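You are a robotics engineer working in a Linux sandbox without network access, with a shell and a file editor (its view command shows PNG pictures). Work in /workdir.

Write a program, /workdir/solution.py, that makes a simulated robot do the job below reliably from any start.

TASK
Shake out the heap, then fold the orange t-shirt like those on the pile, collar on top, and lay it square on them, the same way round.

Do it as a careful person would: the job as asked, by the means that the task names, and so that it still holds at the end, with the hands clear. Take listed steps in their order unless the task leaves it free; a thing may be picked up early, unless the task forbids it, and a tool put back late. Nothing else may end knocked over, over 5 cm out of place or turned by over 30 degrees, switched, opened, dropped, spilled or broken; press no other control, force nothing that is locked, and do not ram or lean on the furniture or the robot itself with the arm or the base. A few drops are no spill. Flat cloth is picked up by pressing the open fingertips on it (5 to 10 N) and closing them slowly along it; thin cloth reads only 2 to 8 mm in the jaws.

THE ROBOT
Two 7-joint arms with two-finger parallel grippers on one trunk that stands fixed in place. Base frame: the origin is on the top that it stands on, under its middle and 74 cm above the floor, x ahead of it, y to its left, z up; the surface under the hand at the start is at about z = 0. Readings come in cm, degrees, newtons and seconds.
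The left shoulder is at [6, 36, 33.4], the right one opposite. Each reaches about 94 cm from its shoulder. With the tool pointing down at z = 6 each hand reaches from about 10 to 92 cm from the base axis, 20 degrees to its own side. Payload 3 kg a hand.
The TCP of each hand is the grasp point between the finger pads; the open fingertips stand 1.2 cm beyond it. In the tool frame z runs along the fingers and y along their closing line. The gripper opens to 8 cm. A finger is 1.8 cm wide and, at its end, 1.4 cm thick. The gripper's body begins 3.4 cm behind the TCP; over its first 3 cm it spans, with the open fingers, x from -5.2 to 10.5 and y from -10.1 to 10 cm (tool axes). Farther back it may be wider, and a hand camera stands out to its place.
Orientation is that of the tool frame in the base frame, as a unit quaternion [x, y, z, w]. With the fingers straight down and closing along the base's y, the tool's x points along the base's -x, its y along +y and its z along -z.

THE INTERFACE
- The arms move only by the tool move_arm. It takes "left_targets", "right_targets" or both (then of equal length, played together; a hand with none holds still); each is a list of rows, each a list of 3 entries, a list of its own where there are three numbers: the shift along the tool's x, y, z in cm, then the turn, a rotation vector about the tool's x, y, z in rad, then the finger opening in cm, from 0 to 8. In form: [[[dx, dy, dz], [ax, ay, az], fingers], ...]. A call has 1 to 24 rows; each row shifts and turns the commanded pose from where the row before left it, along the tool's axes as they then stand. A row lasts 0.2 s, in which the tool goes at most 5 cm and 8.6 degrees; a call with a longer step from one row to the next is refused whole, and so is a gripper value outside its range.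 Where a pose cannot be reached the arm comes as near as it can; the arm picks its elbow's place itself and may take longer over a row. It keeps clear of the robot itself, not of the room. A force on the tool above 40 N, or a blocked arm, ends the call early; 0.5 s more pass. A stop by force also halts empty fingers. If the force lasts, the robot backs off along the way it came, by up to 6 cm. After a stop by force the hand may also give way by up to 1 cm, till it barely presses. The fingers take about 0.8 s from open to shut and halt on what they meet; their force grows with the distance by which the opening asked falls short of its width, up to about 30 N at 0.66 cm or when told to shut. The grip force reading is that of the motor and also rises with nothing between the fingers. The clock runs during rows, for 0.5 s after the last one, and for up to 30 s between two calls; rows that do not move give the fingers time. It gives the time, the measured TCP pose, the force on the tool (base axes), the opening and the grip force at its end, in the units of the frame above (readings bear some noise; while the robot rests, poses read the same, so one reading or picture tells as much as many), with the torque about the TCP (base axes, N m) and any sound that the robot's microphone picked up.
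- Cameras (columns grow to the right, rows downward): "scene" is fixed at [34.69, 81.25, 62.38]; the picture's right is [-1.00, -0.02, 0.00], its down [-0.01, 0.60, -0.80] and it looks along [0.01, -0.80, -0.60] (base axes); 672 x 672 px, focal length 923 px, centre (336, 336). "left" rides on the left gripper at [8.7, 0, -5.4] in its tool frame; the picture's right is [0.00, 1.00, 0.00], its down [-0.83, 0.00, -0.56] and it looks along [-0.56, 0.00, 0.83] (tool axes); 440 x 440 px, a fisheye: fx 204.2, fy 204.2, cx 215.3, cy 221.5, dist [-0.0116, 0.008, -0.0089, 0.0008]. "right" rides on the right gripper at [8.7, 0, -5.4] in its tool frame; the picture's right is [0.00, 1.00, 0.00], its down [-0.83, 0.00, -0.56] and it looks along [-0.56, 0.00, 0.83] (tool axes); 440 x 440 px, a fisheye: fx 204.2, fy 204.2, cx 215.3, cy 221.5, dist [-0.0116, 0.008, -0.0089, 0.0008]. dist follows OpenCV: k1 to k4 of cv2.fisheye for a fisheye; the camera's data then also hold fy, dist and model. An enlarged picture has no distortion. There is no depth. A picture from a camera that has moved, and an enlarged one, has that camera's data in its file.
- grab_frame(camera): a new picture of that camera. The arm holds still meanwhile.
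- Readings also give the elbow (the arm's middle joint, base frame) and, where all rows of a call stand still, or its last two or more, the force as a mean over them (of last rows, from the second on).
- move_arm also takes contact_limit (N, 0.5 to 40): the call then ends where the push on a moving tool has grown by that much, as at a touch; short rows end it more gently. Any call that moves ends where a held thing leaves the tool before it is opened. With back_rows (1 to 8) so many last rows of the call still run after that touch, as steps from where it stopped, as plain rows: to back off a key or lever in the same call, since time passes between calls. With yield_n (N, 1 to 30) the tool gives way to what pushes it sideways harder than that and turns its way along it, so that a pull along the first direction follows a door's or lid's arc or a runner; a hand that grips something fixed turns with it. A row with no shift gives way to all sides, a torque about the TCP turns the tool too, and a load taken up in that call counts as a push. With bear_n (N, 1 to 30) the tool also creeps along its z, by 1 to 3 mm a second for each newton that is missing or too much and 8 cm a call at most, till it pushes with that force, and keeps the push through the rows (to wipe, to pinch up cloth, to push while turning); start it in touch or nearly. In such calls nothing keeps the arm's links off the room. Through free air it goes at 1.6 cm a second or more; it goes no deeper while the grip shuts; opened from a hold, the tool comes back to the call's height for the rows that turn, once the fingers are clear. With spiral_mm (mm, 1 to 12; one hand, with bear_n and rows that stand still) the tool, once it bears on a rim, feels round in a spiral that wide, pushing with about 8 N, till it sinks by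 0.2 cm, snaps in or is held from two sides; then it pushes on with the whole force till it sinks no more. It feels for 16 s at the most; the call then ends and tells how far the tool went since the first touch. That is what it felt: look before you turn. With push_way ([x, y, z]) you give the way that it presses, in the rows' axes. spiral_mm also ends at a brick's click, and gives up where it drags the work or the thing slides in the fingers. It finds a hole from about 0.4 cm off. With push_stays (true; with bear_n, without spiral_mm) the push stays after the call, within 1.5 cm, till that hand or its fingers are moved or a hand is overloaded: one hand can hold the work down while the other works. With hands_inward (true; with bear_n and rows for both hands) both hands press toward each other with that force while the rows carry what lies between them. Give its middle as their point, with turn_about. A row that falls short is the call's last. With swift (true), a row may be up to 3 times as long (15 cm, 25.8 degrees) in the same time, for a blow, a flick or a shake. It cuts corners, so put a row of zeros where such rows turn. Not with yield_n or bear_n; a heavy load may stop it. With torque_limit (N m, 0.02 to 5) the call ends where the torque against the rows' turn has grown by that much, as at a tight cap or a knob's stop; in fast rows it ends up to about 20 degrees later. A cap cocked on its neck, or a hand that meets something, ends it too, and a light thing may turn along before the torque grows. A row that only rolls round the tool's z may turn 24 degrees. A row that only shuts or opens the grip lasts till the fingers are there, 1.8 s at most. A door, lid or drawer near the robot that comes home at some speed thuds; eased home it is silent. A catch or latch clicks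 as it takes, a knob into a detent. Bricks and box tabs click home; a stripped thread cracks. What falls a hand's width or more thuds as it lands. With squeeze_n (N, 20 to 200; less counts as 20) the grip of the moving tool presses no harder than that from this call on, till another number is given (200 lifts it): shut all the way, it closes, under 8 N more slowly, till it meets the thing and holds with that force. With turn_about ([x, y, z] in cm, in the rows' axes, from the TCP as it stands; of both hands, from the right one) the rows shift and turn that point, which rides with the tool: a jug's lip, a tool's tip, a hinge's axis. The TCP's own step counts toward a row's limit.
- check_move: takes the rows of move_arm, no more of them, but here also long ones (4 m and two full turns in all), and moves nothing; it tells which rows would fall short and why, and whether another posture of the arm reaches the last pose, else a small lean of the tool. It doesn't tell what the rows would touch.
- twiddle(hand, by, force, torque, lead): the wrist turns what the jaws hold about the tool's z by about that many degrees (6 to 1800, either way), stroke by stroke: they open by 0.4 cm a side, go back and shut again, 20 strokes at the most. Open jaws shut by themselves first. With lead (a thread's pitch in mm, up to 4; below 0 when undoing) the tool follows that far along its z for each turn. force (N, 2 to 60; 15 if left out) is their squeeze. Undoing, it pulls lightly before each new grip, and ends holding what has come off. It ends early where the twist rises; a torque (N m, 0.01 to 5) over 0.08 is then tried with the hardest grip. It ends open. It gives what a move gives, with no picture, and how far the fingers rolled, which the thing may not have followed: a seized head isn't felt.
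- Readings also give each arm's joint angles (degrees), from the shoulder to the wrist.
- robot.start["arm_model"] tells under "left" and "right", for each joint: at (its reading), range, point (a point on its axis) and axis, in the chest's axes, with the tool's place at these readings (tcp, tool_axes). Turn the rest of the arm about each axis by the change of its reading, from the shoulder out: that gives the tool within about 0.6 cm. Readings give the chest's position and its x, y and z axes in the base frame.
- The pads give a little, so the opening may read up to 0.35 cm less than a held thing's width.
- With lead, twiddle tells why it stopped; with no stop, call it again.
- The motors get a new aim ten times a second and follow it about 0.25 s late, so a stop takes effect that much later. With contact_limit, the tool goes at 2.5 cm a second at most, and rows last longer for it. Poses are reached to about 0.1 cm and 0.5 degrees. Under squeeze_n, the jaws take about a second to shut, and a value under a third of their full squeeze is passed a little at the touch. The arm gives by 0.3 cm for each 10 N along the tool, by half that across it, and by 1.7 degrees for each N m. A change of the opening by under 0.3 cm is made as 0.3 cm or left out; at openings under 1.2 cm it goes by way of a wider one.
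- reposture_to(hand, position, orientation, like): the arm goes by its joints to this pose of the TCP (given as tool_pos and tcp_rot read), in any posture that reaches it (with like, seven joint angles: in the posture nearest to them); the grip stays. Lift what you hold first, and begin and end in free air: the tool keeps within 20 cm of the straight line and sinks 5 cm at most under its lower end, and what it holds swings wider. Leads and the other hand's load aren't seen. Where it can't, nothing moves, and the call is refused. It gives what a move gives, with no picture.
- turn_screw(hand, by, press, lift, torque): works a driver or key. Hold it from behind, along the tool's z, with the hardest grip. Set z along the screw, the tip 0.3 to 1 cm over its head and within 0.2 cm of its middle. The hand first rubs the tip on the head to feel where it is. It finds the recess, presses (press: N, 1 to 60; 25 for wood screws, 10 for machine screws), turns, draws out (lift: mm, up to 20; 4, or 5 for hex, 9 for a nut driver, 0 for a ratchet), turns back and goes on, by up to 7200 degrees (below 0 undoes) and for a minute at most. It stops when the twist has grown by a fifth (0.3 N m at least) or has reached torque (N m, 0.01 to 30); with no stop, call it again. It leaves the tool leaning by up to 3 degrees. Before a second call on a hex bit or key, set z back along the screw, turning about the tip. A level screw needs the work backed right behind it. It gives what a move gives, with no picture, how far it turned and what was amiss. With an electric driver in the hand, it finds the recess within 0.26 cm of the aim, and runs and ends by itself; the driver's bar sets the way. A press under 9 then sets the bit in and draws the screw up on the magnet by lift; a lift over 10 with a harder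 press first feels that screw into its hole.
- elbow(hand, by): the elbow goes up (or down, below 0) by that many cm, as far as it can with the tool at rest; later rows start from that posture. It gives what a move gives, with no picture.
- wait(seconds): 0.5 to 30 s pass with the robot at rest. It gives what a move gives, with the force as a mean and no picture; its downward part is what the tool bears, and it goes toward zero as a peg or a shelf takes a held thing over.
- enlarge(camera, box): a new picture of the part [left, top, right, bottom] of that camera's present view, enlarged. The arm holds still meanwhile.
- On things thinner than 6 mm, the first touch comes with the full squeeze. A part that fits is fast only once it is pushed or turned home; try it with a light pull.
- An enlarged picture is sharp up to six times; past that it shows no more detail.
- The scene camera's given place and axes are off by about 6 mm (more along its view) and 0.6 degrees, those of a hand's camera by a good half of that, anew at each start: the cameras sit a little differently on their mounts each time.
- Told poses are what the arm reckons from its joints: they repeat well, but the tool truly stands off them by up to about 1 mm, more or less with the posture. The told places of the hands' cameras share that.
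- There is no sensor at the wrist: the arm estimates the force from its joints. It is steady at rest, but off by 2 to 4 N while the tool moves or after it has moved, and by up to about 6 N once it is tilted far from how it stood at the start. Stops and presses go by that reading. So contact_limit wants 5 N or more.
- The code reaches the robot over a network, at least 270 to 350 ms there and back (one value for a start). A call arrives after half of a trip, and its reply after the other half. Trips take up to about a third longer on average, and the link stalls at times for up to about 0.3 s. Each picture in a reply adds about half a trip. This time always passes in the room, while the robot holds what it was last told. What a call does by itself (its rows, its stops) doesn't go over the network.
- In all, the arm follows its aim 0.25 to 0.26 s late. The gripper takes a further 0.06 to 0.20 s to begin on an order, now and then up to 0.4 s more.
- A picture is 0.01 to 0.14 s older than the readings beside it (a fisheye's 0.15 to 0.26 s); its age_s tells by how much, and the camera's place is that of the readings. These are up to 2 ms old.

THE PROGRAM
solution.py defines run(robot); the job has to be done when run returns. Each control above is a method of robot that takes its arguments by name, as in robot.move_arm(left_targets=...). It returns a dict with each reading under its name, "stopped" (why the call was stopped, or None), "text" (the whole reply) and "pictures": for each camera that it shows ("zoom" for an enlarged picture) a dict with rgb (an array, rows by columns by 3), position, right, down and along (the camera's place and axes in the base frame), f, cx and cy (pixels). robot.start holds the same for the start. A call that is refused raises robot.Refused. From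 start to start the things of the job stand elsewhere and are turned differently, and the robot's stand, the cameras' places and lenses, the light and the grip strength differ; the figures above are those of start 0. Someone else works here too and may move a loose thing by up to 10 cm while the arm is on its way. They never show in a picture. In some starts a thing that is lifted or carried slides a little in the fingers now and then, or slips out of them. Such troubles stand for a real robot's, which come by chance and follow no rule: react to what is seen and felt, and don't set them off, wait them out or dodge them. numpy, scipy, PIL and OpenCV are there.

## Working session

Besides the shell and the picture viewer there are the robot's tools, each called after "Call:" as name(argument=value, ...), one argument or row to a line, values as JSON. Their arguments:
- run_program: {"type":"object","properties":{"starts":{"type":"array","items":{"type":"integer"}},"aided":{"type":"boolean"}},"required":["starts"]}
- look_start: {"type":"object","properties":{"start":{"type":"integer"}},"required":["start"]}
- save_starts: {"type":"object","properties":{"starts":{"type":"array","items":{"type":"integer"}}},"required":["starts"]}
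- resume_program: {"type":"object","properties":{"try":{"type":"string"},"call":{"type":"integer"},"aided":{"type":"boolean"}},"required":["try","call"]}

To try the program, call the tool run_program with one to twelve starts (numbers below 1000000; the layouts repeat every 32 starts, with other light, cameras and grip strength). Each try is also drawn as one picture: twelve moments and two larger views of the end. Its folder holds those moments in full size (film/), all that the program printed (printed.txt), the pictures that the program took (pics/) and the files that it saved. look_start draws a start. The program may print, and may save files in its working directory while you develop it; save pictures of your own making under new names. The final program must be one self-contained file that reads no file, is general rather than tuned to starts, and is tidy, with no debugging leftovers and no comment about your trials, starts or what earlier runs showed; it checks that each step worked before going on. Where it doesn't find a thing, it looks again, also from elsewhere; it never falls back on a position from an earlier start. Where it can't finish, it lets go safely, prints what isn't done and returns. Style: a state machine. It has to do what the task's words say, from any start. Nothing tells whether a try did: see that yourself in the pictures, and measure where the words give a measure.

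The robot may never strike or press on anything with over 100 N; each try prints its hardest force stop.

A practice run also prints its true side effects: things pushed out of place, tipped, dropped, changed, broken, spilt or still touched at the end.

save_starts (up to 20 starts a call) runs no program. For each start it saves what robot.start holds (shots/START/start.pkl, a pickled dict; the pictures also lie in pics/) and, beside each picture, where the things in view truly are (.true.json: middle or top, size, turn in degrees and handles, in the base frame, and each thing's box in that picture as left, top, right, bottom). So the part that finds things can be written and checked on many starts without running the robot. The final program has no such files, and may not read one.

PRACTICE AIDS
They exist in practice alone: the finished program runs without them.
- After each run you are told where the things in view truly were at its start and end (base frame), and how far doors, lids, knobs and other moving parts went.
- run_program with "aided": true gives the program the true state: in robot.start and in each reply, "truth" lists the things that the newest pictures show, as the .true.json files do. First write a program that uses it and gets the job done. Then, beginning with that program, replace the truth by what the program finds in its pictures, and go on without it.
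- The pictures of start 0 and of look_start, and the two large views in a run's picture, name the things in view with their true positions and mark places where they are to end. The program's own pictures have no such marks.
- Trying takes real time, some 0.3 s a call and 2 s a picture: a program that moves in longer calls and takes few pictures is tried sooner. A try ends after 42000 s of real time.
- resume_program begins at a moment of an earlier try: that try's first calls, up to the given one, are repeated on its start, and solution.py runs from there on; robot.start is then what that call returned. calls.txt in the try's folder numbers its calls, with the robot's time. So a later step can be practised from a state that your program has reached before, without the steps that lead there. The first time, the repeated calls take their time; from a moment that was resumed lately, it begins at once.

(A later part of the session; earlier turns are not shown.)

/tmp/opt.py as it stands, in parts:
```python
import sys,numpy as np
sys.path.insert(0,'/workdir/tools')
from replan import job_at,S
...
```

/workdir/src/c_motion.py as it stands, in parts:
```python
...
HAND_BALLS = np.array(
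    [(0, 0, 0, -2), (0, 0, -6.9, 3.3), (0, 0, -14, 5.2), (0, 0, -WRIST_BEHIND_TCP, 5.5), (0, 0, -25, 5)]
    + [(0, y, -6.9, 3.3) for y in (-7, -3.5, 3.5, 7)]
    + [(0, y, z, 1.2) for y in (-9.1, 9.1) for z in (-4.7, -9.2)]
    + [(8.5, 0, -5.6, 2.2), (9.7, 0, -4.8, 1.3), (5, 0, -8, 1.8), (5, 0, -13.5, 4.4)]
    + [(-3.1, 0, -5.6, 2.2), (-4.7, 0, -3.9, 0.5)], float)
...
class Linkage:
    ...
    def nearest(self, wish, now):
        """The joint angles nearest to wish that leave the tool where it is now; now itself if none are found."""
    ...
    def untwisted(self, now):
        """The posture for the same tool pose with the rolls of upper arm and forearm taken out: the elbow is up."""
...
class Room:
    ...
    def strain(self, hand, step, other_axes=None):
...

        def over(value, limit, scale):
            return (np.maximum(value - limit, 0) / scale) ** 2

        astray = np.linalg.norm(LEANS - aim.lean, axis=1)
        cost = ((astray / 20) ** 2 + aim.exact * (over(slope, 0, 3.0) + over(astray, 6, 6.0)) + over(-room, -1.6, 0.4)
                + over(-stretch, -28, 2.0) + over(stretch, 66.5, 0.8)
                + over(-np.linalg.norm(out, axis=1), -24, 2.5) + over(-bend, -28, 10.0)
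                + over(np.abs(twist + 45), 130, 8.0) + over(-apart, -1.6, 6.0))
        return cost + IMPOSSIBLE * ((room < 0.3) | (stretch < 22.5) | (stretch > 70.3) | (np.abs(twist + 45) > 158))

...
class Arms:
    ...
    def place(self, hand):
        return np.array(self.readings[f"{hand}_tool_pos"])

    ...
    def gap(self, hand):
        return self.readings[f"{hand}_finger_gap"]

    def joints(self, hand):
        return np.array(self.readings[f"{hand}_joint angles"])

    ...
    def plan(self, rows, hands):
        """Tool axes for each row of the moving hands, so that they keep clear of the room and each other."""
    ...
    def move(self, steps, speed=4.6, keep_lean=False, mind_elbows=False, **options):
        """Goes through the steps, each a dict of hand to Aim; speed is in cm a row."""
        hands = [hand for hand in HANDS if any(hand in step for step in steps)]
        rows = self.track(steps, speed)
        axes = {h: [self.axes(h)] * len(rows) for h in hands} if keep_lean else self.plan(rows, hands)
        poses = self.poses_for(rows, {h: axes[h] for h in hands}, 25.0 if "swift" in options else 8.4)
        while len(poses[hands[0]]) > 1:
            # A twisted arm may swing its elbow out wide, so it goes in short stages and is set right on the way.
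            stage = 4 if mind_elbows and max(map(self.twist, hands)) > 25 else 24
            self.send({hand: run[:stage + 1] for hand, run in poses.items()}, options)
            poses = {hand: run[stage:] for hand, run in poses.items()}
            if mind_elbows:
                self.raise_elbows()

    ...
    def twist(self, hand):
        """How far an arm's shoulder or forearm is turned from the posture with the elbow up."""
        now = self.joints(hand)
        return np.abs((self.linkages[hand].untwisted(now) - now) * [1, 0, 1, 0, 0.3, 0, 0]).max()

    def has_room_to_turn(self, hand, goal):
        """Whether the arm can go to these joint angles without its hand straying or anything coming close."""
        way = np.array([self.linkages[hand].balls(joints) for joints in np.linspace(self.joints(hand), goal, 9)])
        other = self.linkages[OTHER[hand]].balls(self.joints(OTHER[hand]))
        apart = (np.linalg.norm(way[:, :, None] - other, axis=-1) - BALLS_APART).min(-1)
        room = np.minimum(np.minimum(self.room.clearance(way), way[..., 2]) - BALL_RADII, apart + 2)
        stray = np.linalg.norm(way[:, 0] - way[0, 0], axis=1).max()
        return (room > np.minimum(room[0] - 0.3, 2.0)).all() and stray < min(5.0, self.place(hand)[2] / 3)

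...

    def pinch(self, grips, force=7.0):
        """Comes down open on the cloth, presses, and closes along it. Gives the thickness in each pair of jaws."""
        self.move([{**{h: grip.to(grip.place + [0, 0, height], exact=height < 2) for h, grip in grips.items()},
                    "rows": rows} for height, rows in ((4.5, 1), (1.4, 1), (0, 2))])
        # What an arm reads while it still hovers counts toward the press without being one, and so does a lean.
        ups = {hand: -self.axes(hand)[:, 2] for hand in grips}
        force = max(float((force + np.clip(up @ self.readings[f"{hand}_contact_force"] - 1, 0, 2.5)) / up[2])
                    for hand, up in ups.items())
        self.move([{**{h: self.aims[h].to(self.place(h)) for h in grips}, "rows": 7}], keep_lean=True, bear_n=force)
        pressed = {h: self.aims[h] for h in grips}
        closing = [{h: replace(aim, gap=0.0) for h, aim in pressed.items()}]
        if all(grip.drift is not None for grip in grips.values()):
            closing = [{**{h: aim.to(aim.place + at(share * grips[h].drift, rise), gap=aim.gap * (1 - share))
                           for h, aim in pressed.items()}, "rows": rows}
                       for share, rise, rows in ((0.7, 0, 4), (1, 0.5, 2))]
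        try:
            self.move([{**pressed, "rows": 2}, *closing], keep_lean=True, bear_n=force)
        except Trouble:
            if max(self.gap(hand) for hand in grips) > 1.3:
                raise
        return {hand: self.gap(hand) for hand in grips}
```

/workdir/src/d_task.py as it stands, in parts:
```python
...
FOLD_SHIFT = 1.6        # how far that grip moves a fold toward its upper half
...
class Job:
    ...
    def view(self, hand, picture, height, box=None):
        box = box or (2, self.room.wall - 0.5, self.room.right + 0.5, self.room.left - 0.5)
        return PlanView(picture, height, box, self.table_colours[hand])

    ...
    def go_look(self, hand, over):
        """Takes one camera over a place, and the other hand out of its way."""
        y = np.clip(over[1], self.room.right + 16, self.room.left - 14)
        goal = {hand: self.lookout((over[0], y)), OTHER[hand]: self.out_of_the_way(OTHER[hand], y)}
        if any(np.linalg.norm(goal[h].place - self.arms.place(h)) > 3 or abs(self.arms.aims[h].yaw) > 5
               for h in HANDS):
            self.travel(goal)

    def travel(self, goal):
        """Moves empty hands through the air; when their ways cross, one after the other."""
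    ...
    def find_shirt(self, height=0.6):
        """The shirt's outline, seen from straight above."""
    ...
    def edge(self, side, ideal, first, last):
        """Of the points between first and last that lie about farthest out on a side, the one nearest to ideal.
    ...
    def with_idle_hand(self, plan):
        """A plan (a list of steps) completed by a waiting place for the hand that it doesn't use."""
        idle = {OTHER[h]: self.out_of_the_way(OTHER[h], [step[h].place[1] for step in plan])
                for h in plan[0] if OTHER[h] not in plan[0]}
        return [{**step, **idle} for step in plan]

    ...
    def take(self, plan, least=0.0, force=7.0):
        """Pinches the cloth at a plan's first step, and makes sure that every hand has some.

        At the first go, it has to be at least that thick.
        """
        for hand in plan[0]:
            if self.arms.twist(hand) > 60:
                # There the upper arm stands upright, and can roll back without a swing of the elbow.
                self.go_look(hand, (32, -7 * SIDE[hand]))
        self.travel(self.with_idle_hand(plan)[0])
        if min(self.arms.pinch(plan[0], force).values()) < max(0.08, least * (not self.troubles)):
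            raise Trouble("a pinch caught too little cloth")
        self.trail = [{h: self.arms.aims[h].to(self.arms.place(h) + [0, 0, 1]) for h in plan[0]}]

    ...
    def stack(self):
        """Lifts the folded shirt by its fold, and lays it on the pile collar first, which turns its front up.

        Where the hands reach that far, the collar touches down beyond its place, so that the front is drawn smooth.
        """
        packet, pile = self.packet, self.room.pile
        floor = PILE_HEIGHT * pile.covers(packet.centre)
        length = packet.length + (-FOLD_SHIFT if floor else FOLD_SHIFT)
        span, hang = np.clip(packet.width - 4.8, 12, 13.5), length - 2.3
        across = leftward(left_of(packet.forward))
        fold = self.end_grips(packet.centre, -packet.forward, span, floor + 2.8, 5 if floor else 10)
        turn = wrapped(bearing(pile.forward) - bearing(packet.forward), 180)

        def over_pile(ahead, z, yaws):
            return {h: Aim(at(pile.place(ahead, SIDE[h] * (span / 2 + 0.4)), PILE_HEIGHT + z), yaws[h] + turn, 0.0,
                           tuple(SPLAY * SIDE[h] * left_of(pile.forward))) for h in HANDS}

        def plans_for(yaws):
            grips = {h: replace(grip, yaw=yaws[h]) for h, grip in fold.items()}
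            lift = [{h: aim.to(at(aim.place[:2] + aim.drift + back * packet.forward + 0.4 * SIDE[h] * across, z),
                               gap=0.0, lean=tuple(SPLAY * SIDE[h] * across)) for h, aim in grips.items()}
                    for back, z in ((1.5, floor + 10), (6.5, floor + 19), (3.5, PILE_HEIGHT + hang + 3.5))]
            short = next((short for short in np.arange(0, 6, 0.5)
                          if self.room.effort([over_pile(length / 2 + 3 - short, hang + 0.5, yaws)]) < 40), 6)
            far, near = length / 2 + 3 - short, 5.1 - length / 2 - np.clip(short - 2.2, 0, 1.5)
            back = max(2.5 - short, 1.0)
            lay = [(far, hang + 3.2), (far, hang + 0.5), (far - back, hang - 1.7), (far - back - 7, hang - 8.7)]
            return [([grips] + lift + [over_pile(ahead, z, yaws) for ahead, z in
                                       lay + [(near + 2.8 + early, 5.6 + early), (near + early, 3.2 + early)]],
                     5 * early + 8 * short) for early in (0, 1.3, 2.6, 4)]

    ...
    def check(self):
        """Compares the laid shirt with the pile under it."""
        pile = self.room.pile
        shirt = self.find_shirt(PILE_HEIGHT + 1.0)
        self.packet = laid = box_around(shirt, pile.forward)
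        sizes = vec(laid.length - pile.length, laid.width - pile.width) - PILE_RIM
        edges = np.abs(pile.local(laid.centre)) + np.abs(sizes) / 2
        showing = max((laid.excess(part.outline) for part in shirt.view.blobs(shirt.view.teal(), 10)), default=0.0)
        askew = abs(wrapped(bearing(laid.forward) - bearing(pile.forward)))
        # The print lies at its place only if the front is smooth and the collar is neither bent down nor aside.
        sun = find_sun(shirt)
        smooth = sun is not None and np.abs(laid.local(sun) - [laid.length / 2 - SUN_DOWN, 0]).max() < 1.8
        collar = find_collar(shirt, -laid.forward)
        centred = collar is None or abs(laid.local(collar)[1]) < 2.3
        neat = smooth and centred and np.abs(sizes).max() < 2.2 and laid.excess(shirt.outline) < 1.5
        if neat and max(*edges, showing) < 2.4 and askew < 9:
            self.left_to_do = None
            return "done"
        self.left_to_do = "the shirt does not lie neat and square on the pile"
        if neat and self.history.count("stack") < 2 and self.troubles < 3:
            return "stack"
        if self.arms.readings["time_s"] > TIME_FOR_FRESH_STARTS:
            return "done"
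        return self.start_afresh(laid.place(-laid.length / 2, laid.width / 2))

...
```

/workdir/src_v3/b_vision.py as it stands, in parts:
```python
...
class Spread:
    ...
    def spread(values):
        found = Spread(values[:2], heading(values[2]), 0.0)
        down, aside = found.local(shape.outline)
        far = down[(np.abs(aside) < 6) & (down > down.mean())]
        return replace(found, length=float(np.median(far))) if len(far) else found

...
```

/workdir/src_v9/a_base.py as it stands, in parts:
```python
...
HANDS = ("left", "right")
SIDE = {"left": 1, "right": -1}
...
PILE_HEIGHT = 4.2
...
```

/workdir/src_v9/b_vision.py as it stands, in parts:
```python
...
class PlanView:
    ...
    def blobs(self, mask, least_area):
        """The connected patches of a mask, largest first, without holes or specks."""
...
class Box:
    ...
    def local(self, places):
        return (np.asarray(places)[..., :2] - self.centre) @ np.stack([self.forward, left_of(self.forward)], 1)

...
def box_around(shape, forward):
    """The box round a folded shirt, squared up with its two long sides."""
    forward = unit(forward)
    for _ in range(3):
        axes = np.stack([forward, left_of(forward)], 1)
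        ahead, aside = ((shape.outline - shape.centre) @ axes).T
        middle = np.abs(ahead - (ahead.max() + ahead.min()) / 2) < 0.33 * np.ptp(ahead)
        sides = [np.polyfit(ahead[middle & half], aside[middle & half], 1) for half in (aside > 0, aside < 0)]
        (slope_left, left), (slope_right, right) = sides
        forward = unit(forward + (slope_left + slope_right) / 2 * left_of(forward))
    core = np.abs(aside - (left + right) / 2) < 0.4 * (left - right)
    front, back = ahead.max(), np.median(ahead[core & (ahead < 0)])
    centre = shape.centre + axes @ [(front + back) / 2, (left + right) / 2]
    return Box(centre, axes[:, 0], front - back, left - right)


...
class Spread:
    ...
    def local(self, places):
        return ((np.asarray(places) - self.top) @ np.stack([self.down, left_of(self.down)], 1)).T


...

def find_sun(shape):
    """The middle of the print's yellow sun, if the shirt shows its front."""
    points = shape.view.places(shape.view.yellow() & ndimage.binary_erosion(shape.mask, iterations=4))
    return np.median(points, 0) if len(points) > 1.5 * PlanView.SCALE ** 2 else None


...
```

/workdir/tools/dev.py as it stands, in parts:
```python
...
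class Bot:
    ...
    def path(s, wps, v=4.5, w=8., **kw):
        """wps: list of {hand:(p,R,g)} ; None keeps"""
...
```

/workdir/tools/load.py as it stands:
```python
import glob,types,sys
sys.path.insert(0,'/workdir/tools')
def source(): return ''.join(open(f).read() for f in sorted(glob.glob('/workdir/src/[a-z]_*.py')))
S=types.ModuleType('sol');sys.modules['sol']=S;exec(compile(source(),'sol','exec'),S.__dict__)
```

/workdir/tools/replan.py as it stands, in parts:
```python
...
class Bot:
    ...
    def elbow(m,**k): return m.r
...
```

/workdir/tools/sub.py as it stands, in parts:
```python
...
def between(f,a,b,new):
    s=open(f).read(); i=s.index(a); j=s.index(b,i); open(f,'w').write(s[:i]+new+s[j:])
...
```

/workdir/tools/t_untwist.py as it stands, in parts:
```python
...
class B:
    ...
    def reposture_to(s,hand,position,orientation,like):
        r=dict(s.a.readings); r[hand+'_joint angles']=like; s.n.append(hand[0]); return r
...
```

View /workdir/viz/a.png

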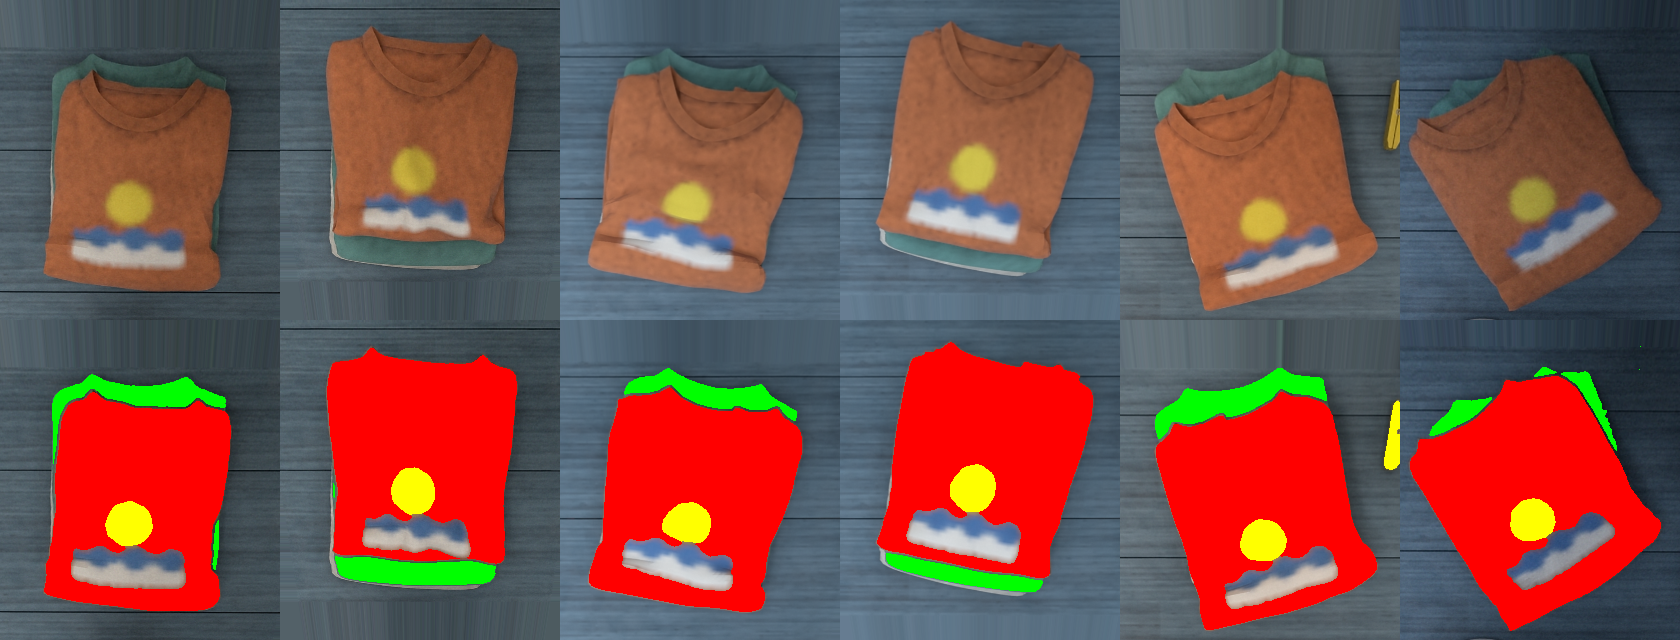

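```bash
cd /workdir; cat > /tmp/e1.py <<'E'
import sys; sys.path.insert(0,'/workdir/tools'); from sub import *
sub(B,'''def find_sun(shape):''','''def with_print(shape):
    """The shirt with the white of its print, which leaves a bay in the outline where it reaches an edge."""
    hull = cv2.convexHull(np.argwhere(shape.mask)[:, ::-1].astype("i4"))
    within = cv2.fillConvexPoly(np.zeros(shape.mask.shape, "u1"), hull, 1) > 0
    return shape.view.blobs(shape.mask | (within & (shape.view.green > 0.3)), 0)[0]


def find_sun(shape):''')
sub(D,'shirt = self.find_shirt(PILE_HEIGHT + 1.0)','shirt = with_print(self.find_shirt(PILE_HEIGHT + 1.0))')
sub(D,'''        length = packet.length + (-FOLD_SHIFT if floor else FOLD_SHIFT)
        span, hang = np.clip(packet.width - 4.8, 12, 13.5), length - 2.3
''','''        # What counts is the length from the collar to the fold. A hem that lies beyond the collar is drawn back.
        upper_half = self.spread.local(packet.place(-packet.length / 2, 0))[0]
        length = packet.length + (1.2 if floor else np.clip(upper_half - packet.length, -2.5, 1) + 0.5)
        span, hang = np.clip(packet.width - 4.8, 12, 13.5), length - 1.4
''')
sub(D,'''over_pile(length / 2 + 3 - short, hang + 0.5, yaws)]) < 40), 6)
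            far, near = length / 2 + 3 - short, 5.1 - length / 2 - np.clip(short - 2.2, 0, 1.5)''','''over_pile(length / 2 + 3.5 - short, hang + 0.5, yaws)]) < 40), 6)
            far, near = length / 2 + 3.5 - short, 5.3 - length / 2 - np.clip(short - 2.2, 0, 1.0)''')
# elbows
between(C,'''        stray = np.linalg.norm(way[:, 0]''','''    def pinch(''','''        tcp, elbow = way[:, 0], way[:, len(HAND_BALLS)]
        sinks = tcp[:, 2].min() < min(tcp[0, 2] - 0.5, 12) or elbow[-1, 2] < elbow[0, 2] - 1
        strays = np.linalg.norm(tcp - tcp[0], axis=1).max() > (8 if self.gap(hand) > 1.5 else 2)
        return (room > np.minimum(room[0] - 0.3, 2.0)).all() and not sinks and not strays

    def raise_elbows(self):
        """Brings arms that have wandered into twisted postures back, in several turns where room is short."""
        for hand in HANDS * 3:
            if self.twist(hand) < 14:
                continue
            linkage, now = self.linkages[hand], self.joints(hand)
            best = linkage.untwisted(now)
            goals = [linkage.nearest(now + share * (best - now), now) for share in (1, 0.6, 0.3)]
            goals = [goal for goal in goals if np.abs(goal - now).max() > 8 and self.has_room_to_turn(hand, goal)]
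            if goals:
                with suppress(self.robot.Refused):
                    self.readings = self.robot.reposture_to(
                        hand=hand, position=self.place(hand).tolist(), orientation=self.readings[f"{hand}_tcp_rot"],
                        like=goals[0].tolist())

''')
sub(C,'stage = 4 if mind','stage = 3 if mind')
sub(C,'''                + over(np.abs(twist + 45), 130, 8.0) + over(-apart, -1.6, 6.0))''','''                + (not aim.exact) * over(-bend, -10, 2.5) + over(np.abs(twist + 45), 130, 8.0) + over(-apart, -1.6, 6.0))''')
between(D,'''        for hand in plan[0]:
            if self.arms.twist(hand) > 60:''','''        if min(self.arms.pinch''','''        for _ in range(3):
            for hand in plan[0]:
                if self.arms.twist(hand) > 60:
                    # There the upper arm stands upright, and can roll back without a swing of the elbow.
                    self.go_look(hand, (32, -7 * SIDE[hand]))
            self.travel(self.with_idle_hand(plan)[0])
            if max(map(self.arms.twist, plan[0])) <= 60:
                break
''')
E
python3 /tmp/e1.py; cat /tmp/opt.py; cat tools/t_untwist.py; cat tools/replan.py | head -50
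```

```text
import sys,numpy as np
sys.path.insert(0,'/workdir/tools')
from replan import job_at,S
np.set_printoptions(precision=1,suppress=True,linewidth=200)
def show(room,step,tag):
    axes,costs,leans={}, {},{}
    for hand in ("left","right","left"):
        c=room.strain(hand,step,axes.get(S.OTHER[hand])); costs[hand]=c.min(); leans[hand]=S.LEANS[c.argmin()]; axes[hand]=S.attitude(step[hand].yaw,leans[hand])
    B={h:room.arm(h,step[h].place,axes[h]) for h in S.HANDS}
    ap=(S.cdist(B['left'][0],B['right'][0])-S.BALLS_APART).min()
    print(tag,' '.join('%s c%.0f lean%s bend%.0f room%.1f'%(h[0],costs[h],leans[h],B[h][2],(room.clearance(B[h][0])-S.BALL_RADII).min()) for h in S.HANDS),'apart %.1f'%ap)
for run,c,top in (('030_start523',72,7),('030_start521',55,10)):
    job,_=job_at(run,c); room=job.room; print(run,room.wall)
    for m in (4.3,5.5,6.5,7.5): show(room,S.pair(room.wall-m,0,2.6,27,dict(left=0,right=0)),'lay %.1f'%m)
    for side in (1,-1):
      for near in ('right','left'):
        for m in (5,6,7,8):
          for cd in (13.5,10):
            st={near:S.Aim(S.vec(top+cd,side*18.5,2.3),0,3.5,exact=True),S.OTHER[near]:S.Aim(S.vec(room.wall-m,side*14.5,2.3),0,3.5,exact=True)}
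            if (side==1)==(near=='right') or m==7: show(room,st,'side %d near %s m %d cuff %.0f'%(side,near,m,cd))
# t_untwist.py RUN.. : what raise_elbows would do at logged joint states
import sys,glob,re,pickle,time,numpy as np
sys.path.insert(0,'/workdir/tools')
from replan import job_at,S
from scipy.spatial.transform import Rotation as Rot
np.set_printoptions(precision=0,suppress=True,linewidth=200)
class B:
    class Refused(Exception): pass
    def __init__(s,a): s.a=a; s.n=[]
    def reposture_to(s,hand,position,orientation,like):
        r=dict(s.a.readings); r[hand+'_joint angles']=like; s.n.append(hand[0]); return r
tot=[]
for run in sys.argv[1:]:
  for d in sorted(glob.glob(f'/workdir/runs/{run}_start*' if '_' not in run else f'/workdir/runs/{run}')):
    calls=sorted(int(f.split('state')[1][:-4]) for f in glob.glob(d+'/state*.pkl')); job,_=job_at(d.split('/')[-1],calls[2]); A=job.arms
    for l in open(d+'/log.txt'):
        J=re.findall(r'J\(([^)]*)\)',l)
        if len(J)!=2 or 'move_arm' not in l: continue
        r=dict(A.readings)
        for h,j in zip(S.HANDS,J):
            q=np.array([float(x) for x in j.split(',')]); p,_,T=A.linkages[h].pose(q)
            r[h+'_joint angles']=q.tolist(); r[h+'_tool_pos']=p[-1].tolist(); r[h+'_tcp_rot']=Rot.from_matrix(T).as_quat().tolist()
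        A.readings=r; A.robot=b=B(A)
        if min(A.place(h)[2] for h in S.HANDS)<10: continue
        t0={h:A.twist(h) for h in S.HANDS}; q0={h:A.joints(h) for h in S.HANDS}; c=time.process_time()
        A.raise_elbows(); c=time.process_time()-c
        for h in S.HANDS:
            t1=A.twist(h); tot.append((t0[h],t1,b.n.count(h[0]),c))
            if t1>=18 or b.n.count(h[0])>1 or abs(A.joints(h)[2])>18 or A.joints(h)[5]<5: print(d[-7:],*l.split()[:2],h[0],A.place(h),q0[h],'->',A.joints(h),'tw %.0f %.0f'%(t0[h],t1),'hops',b.n.count(h[0]))
tot=np.array(tot); print(len(tot),'twisted',(tot[:,0]>=18).sum(),'left',(tot[:,1]>=18).sum(),'hops',tot[:,2].sum(),'cpu max %.2f'%tot[:,3].max())
# replan.py RUNDIR CALL : run one state offline from a saved state with a kinematic stand-in robot; print the poses
import sys,pickle,numpy as np
sys.path.insert(0,'/workdir/tools')
from load import S
from scipy.spatial.transform import Rotation as Rot
np.set_printoptions(precision=1,suppress=True,linewidth=200)
def thaw(v):
    if isinstance(v, dict): return {k: thaw(x) for k, x in v.items()}
    if isinstance(v, list): return [thaw(x) for x in v]
    if isinstance(v, tuple) and len(v) == 3 and isinstance(v[0], str) and v[0] == 'obj':
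        o = object.__new__(getattr(S,v[1])); o.__dict__.update(thaw(v[2])); return o
    return v
class Bot:
    class Refused(Exception): pass
    def __init__(m,start,r): m.start=start;m.r=dict(r);m.show=True
    def move_arm(m,left_targets=None,right_targets=None,**k):
        r=dict(m.r);out=[]
        for h,rows in(('left',left_targets),('right',right_targets)):
            if not rows: continue
            p=np.array(r[h+'_tool_pos']);R=Rot.from_quat(r[h+'_tcp_rot'])
            for d,a,g in rows: p=p+R.apply(d);R=R*Rot.from_rotvec(a);r[h+'_finger_gap']=max(g,.3)
            r[h+'_tool_pos']=p.tolist();r[h+'_tcp_rot']=R.as_quat().tolist();r[h+'_elbow']=[0,0,99];M=R.as_matrix()
            out.append(f"{h[0]} {p} cam {S.bearing(M[:2,0]):.0f} lean {S.unit(-M[:2,2])*np.degrees(np.arccos(min(-M[2,2],1)))} g {g:.1f} n {len(rows)}")
        if m.show: print('  ',' | '.join(out),k or '')
        r['stopped']=None;m.r=r;return r
    def elbow(m,**k): return m.r
    def reposture_to(m,**k): return m.r
def job_at(run,call):
    d=pickle.load(open(f'/workdir/runs/{run}/state{call}.pkl','rb'));r=d.pop('readings');job=S.Job(Bot(d.pop('start'),r));st=d.pop('state')
    job.arms.readings=r;job.arms.aims=thaw(d.pop('aims'));job.room.__dict__.update(thaw(d.pop('room')));job.__dict__.update(thaw(d));return job,st
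if __name__=='__main__':
    job,st=job_at(sys.argv[1],sys.argv[2]);print(st);print(getattr(job,sys.argv[3] if len(sys.argv)>3 else st)())
```

```bash
cd /workdir; cat runs/030_start523/notes.txt | cut -c1-200 | head -70; cut -c1-260 runs/030_start523/log.txt | tail -42
```

```text
== survey call 0 t 0 real 0
   open 0.21 top 10.6 neck [37.1, 24.3, 0.2]
== inspect call 6 t 6.0 real 30
   open 0.21 top 10.6 neck [37.1, 24.3, 0.2]
== hang call 9 t 9.3 real 42
== inspect call 19 t 37.6 real 682
   ends ([[ 35.2,  24.3],
       [ 31.7, -20.4]])
   open 0.37 top 5.4 neck [22.0, 3.5, 0.2]
== shake_open call 22 t 41.4 real 695
== inspect call 31 t 70.6 real 1407
   hem Hem(middle=([39. ,  3.7]), up=([-1., -0.]), width=(31.63), error=(1.75))
   open 0.54 top 4.9 neck [17.9, -0.1, 0.2]
== spread_out call 35 t 76.1 real 1428
   spread Spread(top=([8.3, 0. ]), down=([1., 0.]), length=43.0, collar_shows=False)
== inspect_sides call 47 t 108.1 real 1926
   hem Hem(middle=([50.1, -0.3]), up=([-1.,  0.]), width=(32.19), error=(1.17))
   spread Spread(top=([9.7, 0. ]), down=([ 1., -0.]), length=40.44, collar_shows=False)
   over [array([36. , 16. , 13.4, 18.1]), array([36.1, 16.1, 13.5, 17.9])]
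   open 0.86 top 4.5 neck [12.6, -1.5, 0.2]
== spread_out call 53 t 115.5 real 1947
   spread Spread(top=([9., 0.]), down=([1., 0.]), length=43.0, collar_shows=False)
== inspect_sides call 63 t 144.9 real 2435
   spread Spread(top=([6. , 0.1]), down=([1., 0.]), length=43.98, collar_shows=True)
   over [array([39.6, 15.1, 13.4, 19.8]), array([39.8, 15.5, 13.6, 18.8])]
   open 0.9 top 2.8 neck [7.9, -0.2, 0.2]
== fold_side call 72 t 156.2 real 2468
   TROUBLE a hand did not get to its place
== recover call 84 t 191.1 real 2562
== inspect_sides call 87 t 196.7 real 2575
   TROUBLE a hand did not get to its place
   over [array([39.6, 15.1, 13.4, 19.8]), array([39.8, 15.5, 13.6, 18.8])]
   open 0.9 top 2.8 neck [7.9, -0.2, 0.2]
== recover call 93 t 206.5 real 2605
== inspect_sides call 93 t 206.5 real 2605
   TROUBLE a hand did not get to its place
   over [array([39.6, 15.1, 13.4, 19.8]), array([39.8, 15.5, 13.6, 18.8])]
   open 0.9 top 2.8 neck [7.9, -0.2, 0.2]
== recover call 95 t 209.4 real 2614
== inspect_sides call 95 t 209.4 real 2614
   TROUBLE a hand did not get to its place
   over [array([39.6, 15.1, 13.4, 19.8]), array([39.8, 15.5, 13.6, 18.8])]
   open 0.9 top 2.8 neck [7.9, -0.2, 0.2]
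== recover call 97 t 212.2 real 2621
== inspect_sides call 97 t 212.2 real 2621
   TROUBLE a hand did not get to its place
   over [array([39.6, 15.1, 13.4, 19.8]), array([39.8, 15.5, 13.6, 18.8])]
   open 0.9 top 2.8 neck [7.9, -0.2, 0.2]
== recover call 99 t 215.2 real 2630
== inspect_sides call 99 t 215.2 real 2630
   TROUBLE a hand did not get to its place
   over [array([39.6, 15.1, 13.4, 19.8]), array([39.8, 15.5, 13.6, 18.8])]
   open 0.9 top 2.8 neck [7.9, -0.2, 0.2]
== recover call 101 t 218.0 real 2637
== inspect_sides call 101 t 218.0 real 2637
   TROUBLE a hand did not get to its place
   over [array([39.6, 15.1, 13.4, 19.8]), array([39.8, 15.5, 13.6, 18.8])]
   open 0.9 top 2.8 neck [7.9, -0.2, 0.2]
== recover call 103 t 221.0 real 2645
60 spread_out move_arm t=137.2 n=12 L(7.0,13.8,38.7) g0.24 F(0.0,-1.2,2.8) J(30,-72,30,154,32,106,44) R(7.1,-13.8,38.7) g0.24 F(0.3,-0.3,0.9) J(-71,65,159,157,-8,90,100)  
61 spread_out move_arm t=140.8 n=8 L(46.2,13.7,2.5) g0.24 F(-0.2,-0.5,-1.4) J(-88,-42,133,144,11,8,41) R(46.0,-13.8,2.4) g0.24 F(-2.1,-0.2,0.5) J(-94,-38,137,146,8,2,41)  
62 spread_out move_arm t=143.3 n=7 L(44.7,12.6,6.5) g3.03 F(0.3,10.6,0.4) J(-78,-36,124,148,10,13,42) R(44.5,-13.1,6.5) g3.04 F(-1.4,-9.4,1.6) J(-83,-32,127,150,7,7,41)  
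63 spread_out move_arm t=144.9 n=4 L(44.7,12.1,12.5) g3.03 F(0.7,-1.4,-1.0) J(-64,-29,108,150,7,18,40) R(44.5,-12.5,12.5) g3.04 F(-0.3,0.9,-1.0) J(-92,-10,127,148,1,25,35)  
64 inspect_sides elbow t=146.8 n=0 L(44.7,12.1,12.5) g3.03 F(1.6,-1.3,-0.7) J(-78,-16,115,149,-29,21,66) R(44.5,-12.6,12.5) g3.04 F(-0.2,1.0,-0.8) J(-93,-11,127,148,1,25,35)  
65 inspect_sides elbow t=148.0 n=0 L(44.7,12.1,12.5) g3.03 F(1.5,-1.5,-0.7) J(-78,-16,115,149,-29,21,66) R(44.5,-12.6,12.5) g3.04 F(-0.2,0.9,-0.8) J(-93,-11,127,148,1,25,35)  
66 inspect_sides move_arm t=149.9 n=4 L(41.8,9.1,20.1) g4.44 F(0.6,-1.6,1.9) J(-86,7,123,144,-14,44,48) R(42.1,-17.7,20.1) g4.44 F(-0.8,0.6,-0.4) J(-102,19,127,153,-23,41,44)  
67 inspect_sides move_arm t=151.6 n=4 L(35.9,1.8,34.5) g7.24 F(0.4,0.3,0.9) J(-83,21,135,132,-12,67,59) R(37.2,-26.8,34.4) g7.24 F(-0.9,-0.1,-0.2) J(-119,50,141,150,-26,78,42)  
68 inspect_sides elbow t=153.3 n=0 L(35.9,1.8,34.4) g7.24 F(1.0,-0.8,1.9) J(-83,21,134,132,-12,67,59) R(37.3,-26.8,34.4) g7.24 F(-1.0,-0.4,-0.5) J(-143,40,161,151,-10,73,26)  
69 inspect_sides move_arm t=154.9 n=1 L(34.4,-0.1,38.0) g8.01 F(-0.3,0.1,1.4) J(-82,22,137,128,-11,72,62) R(36.1,-29.1,38.0) g8.01 F(-0.2,0.5,0.2) J(-138,47,156,148,-15,81,29)  
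70 inspect_sides elbow t=156.2 n=0 L(34.4,-0.1,38.0) g8.01 F(-0.6,0.2,1.2) J(-82,22,137,128,-11,72,62) R(36.1,-29.1,38.0) g8.01 F(0.4,0.7,0.1) J(-141,46,159,148,-13,80,27)  
73 fold_side move_arm t=159.2 n=3 L(36.0,-7.0,38.0) g8.01 F(0.1,-1.8,0.7) J(-76,6,132,116,-0,72,56) R(36.0,-36.0,38.0) g8.01 F(-1.8,-1.1,0.2) J(-134,56,145,148,-26,87,28)  
74 fold_side reposture_to t=164.0 n=0 L(36.0,-7.0,38.0) g8.01 F(-0.3,-1.7,-0.2) J(50,-4,4,116,5,72,52) R(36.0,-36.0,38.0) g8.01 F(-1.9,-1.1,0.2) J(-134,56,145,148,-26,87,28)  
75 fold_side elbow t=165.7 n=0 L(36.0,-7.0,38.0) g8.01 F(-0.6,-1.2,0.5) J(50,-4,4,116,5,72,52) R(36.0,-36.0,38.0) g8.01 F(-1.3,-0.9,-0.2) J(-160,46,164,150,-11,81,12)  
76 fold_side move_arm t=168.2 n=4 L(36.0,5.8,38.0) g8.01 F(-1.3,-0.5,1.1) J(48,-19,-6,130,5,76,42) R(36.1,-23.2,38.0) g8.01 F(-1.4,-0.5,-0.6) J(-124,41,151,144,-13,83,38)  
77 fold_side elbow t=169.7 n=0 L(36.0,5.8,38.0) g8.01 F(-1.3,-0.4,1.1) J(48,-19,-6,130,5,76,42) R(36.1,-23.2,38.0) g8.01 F(-1.0,-0.2,0.1) J(-139,38,164,144,-5,81,30)  
78 fold_side move_arm t=172.2 n=4 L(36.1,22.9,38.1) g8.01 F(-1.0,-1.5,1.7) J(40,-37,-15,143,-4,82,29) R(36.1,-6.0,38.0) g8.01 F(-1.9,-1.3,0.0) J(-97,24,144,130,-7,76,52)  
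79 fold_side move_arm t=174.4 n=3 L(36.1,35.9,38.2) g8.01 F(0.2,-1.6,0.6) J(32,-45,-25,146,-15,86,17) R(36.2,6.9,38.0) g8.01 F(-0.5,-0.6,-0.1) J(-84,3,137,113,6,75,52)  
80 fold_side elbow t=175.8 n=0 L(36.1,35.9,38.1) g8.01 F(-1.5,-2.9,0.0) J(18,-42,-14,146,-8,85,9) R(36.3,6.9,38.0) g8.01 F(-0.1,-0.6,-0.3) J(-84,3,137,113,6,75,52)  
81 fold_side reposture_to t=181.4 n=0 L(36.1,35.9,38.1) g8.01 F(-1.3,-2.7,0.4) J(18,-42,-14,146,-8,85,9) R(36.3,6.9,38.0) g8.01 F(-0.3,0.4,-0.3) J(49,-2,3,113,8,75,50)  
82 fold_side move_arm t=188.3 n=11 L(45.6,14.4,12.9) g3.5 F(1.4,-1.9,0.7) J(134,-22,-106,146,-68,40,84) R(19.3,18.9,13.1) g3.5 F(0.6,-2.8,-0.2) J(62,19,15,129,122,18,-43)  
83 fold_side elbow t=189.5 n=0 L(45.6,14.4,12.9) g3.5 F(1.1,-0.9,0.7) J(139,-17,-111,146,-64,35,82) R(19.3,18.9,13.1) g3.5 F(0.6,-2.9,-0.2) J(62,19,15,129,122,18,-43)  
84 fold_side move_arm t=191.1 n=10 L(45.6,14.3,11.0) g3.5 F(0.4,-1.3,1.2) J(147,-20,-118,145,-73,39,91) R(19.3,19.0,9.9) g3.5 F(-0.3,-3.9,-0.2) J(78,23,-2,128,126,24,-44)  [('left hand out of reach, approached as far as the arm can', 'row 1 (row 1: the arm wou
85 recover move_arm t=192.2 n=1 L(45.6,14.3,11.0) g3.5 F(0.3,-1.0,0.9) J(147,-20,-118,145,-73,39,91) R(19.3,18.9,10.8) g3.5 F(-0.9,-3.0,-0.4) J(78,22,-2,129,125,23,-43)  
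86 recover move_arm t=194.7 n=7 L(45.6,14.3,11.0) g3.5 F(0.5,-0.7,0.6) J(147,-20,-118,145,-73,39,91) R(20.0,15.7,13.9) g2.91 F(1.1,-3.4,-0.3) J(76,14,-1,136,121,23,-40)  
87 recover move_arm t=196.7 n=5 L(45.6,14.3,11.0) g3.5 F(0.5,-0.5,0.5) J(147,-20,-118,145,-73,39,91) R(20.1,15.7,19.9) g2.91 F(-0.6,-1.6,0.2) J(131,20,-50,124,158,-7,-70)  
88 inspect_sides elbow t=197.9 n=0 L(45.6,14.3,11.0) g3.5 F(1.7,-0.7,-0.2) J(150,-18,-121,145,-72,37,90) R(20.1,15.8,19.9) g2.91 F(-0.7,-1.5,0.6) J(132,20,-50,124,158,-7,-70)  
89 inspect_sides elbow t=199.1 n=0 L(45.6,14.3,11.0) g3.5 F(1.8,-0.6,-0.1) J(150,-18,-121,145,-72,37,90) R(20.1,15.8,19.9) g2.91 F(-0.7,-1.6,0.5) J(132,20,-50,124,158,-7,-70)  
90 inspect_sides move_arm t=200.9 n=4 L(43.6,11.9,17.2) g4.3 F(0.0,-1.1,-0.3) J(116,-21,-87,148,-42,37,64) R(22.6,8.3,23.0) g3.81 F(-2.2,-1.3,0.3) J(106,8,-26,126,150,-26,-74)  
91 inspect_sides elbow t=202.5 n=0 L(43.7,11.9,17.2) g4.3 F(0.9,-1.4,1.1) J(109,-9,-78,149,-24,30,51) R(22.6,8.3,22.9) g3.81 F(-2.2,-1.5,0.4) J(106,8,-26,126,150,-26,-75)  
92 inspect_sides elbow t=203.6 n=0 L(43.7,11.9,17.2) g4.3 F(1.0,-1.3,1.1) J(109,-9,-78,149,-24,30,51) R(22.6,8.3,22.9) g3.81 F(-2.2,-1.6,0.4) J(106,8,-26,126,150,-26,-75)  
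93 inspect_sides move_arm t=206.5 n=4 L(41.7,9.6,21.4) g5.0 F(0.1,0.4,0.0) J(119,-39,-82,140,-43,59,67) R(24.1,4.3,24.4) g4.69 F(-1.5,-1.0,0.5) J(87,4,-15,125,165,-33,-96)  [('right hand out of reach, approached as far as the arm can', 'row 2 (row 2: joint 5, 
94 inspect_sides elbow t=207.8 n=0 L(41.7,9.6,21.4) g5.0 F(0.1,0.4,-0.1) J(119,-39,-82,140,-43,59,67) R(24.1,4.3,24.4) g4.69 F(-1.4,-1.0,0.5) J(87,4,-15,125,165,-33,-96)  [('left hand out of reach, approached as far as the arm can', 'row 1')]
95 inspect_sides move_arm t=209.4 n=4 L(41.7,9.6,21.4) g5.8 F(0.8,0.6,1.7) J(119,-39,-82,141,-43,59,68) R(24.1,4.3,24.4) g5.51 F(-1.4,-0.9,0.5) J(87,4,-15,125,165,-33,-96)  [('right hand out of reach, approached as far as the arm can', 'row 1 (row 1: the arm w
96 inspect_sides elbow t=210.6 n=0 L(41.7,9.6,21.4) g5.8 F(0.7,0.7,1.6) J(119,-39,-82,141,-43,59,68) R(24.1,4.3,24.4) g5.51 F(-1.4,-1.0,0.5) J(87,4,-15,125,165,-33,-96)  [('left hand out of reach, approached as far as the arm can', 'row 1')]
97 inspect_sides move_arm t=212.2 n=4 L(41.7,9.6,21.4) g6.49 F(1.9,-0.6,1.2) J(119,-39,-82,140,-43,59,67) R(24.1,4.3,24.4) g6.31 F(-1.4,-0.9,0.5) J(87,4,-15,125,165,-33,-96)  [('right hand out of reach, approached as far as the arm can', 'row 1 (row 1: the arm
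98 inspect_sides elbow t=213.4 n=0 L(41.7,9.6,21.4) g6.49 F(1.9,-0.7,1.3) J(119,-39,-82,140,-43,59,67) R(24.1,4.3,24.4) g6.31 F(-1.3,-1.0,0.5) J(87,4,-15,125,165,-33,-96)  [('left hand out of reach, approached as far as the arm can', 'row 1')]
99 inspect_sides move_arm t=215.2 n=4 L(41.7,9.6,21.4) g7.0 F(1.9,-0.6,1.2) J(119,-39,-82,140,-43,59,67) R(24.1,4.3,24.4) g6.9 F(-1.4,-0.9,0.5) J(87,4,-15,125,165,-33,-96)  [('right hand out of reach, approached as far as the arm can', 'row 1 (row 1: joint 5, 
100 inspect_sides elbow t=216.3 n=0 L(41.7,9.6,21.4) g7.0 F(2.0,-0.6,1.3) J(119,-39,-82,140,-43,59,67) R(24.1,4.3,24.4) g6.9 F(-1.4,-0.9,0.5) J(87,4,-15,125,165,-33,-96)  [('left hand out of reach, approached as far as the arm can', 'row 1')]
101 inspect_sides move_arm t=218.0 n=4 L(41.7,9.6,21.4) g7.29 F(2.0,-0.6,1.4) J(119,-39,-82,140,-43,59,67) R(24.1,4.3,24.4) g7.29 F(-1.4,-0.9,0.5) J(87,4,-15,125,165,-33,-96)  [('right hand out of reach, approached as far as the arm can', 'row 1 (row 1: joint 
102 inspect_sides elbow t=219.2 n=0 L(41.7,9.6,21.4) g7.29 F(1.9,-0.6,1.3) J(119,-39,-82,140,-43,59,67) R(24.1,4.3,24.4) g7.29 F(-1.4,-0.9,0.5) J(87,4,-15,125,165,-33,-96)  [('left hand out of reach, approached as far as the arm can', 'row 1')]
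103 inspect_sides move_arm t=221.0 n=4 L(41.7,9.6,21.4) g7.6 F(0.9,-1.0,0.4) J(120,-41,-83,140,-44,60,69) R(24.1,4.3,24.4) g7.6 F(-1.4,-0.9,0.5) J(87,4,-15,125,165,-33,-96)  [('right hand out of reach, approached as far as the arm can', 'row 1 (row 1: joint 5,
```

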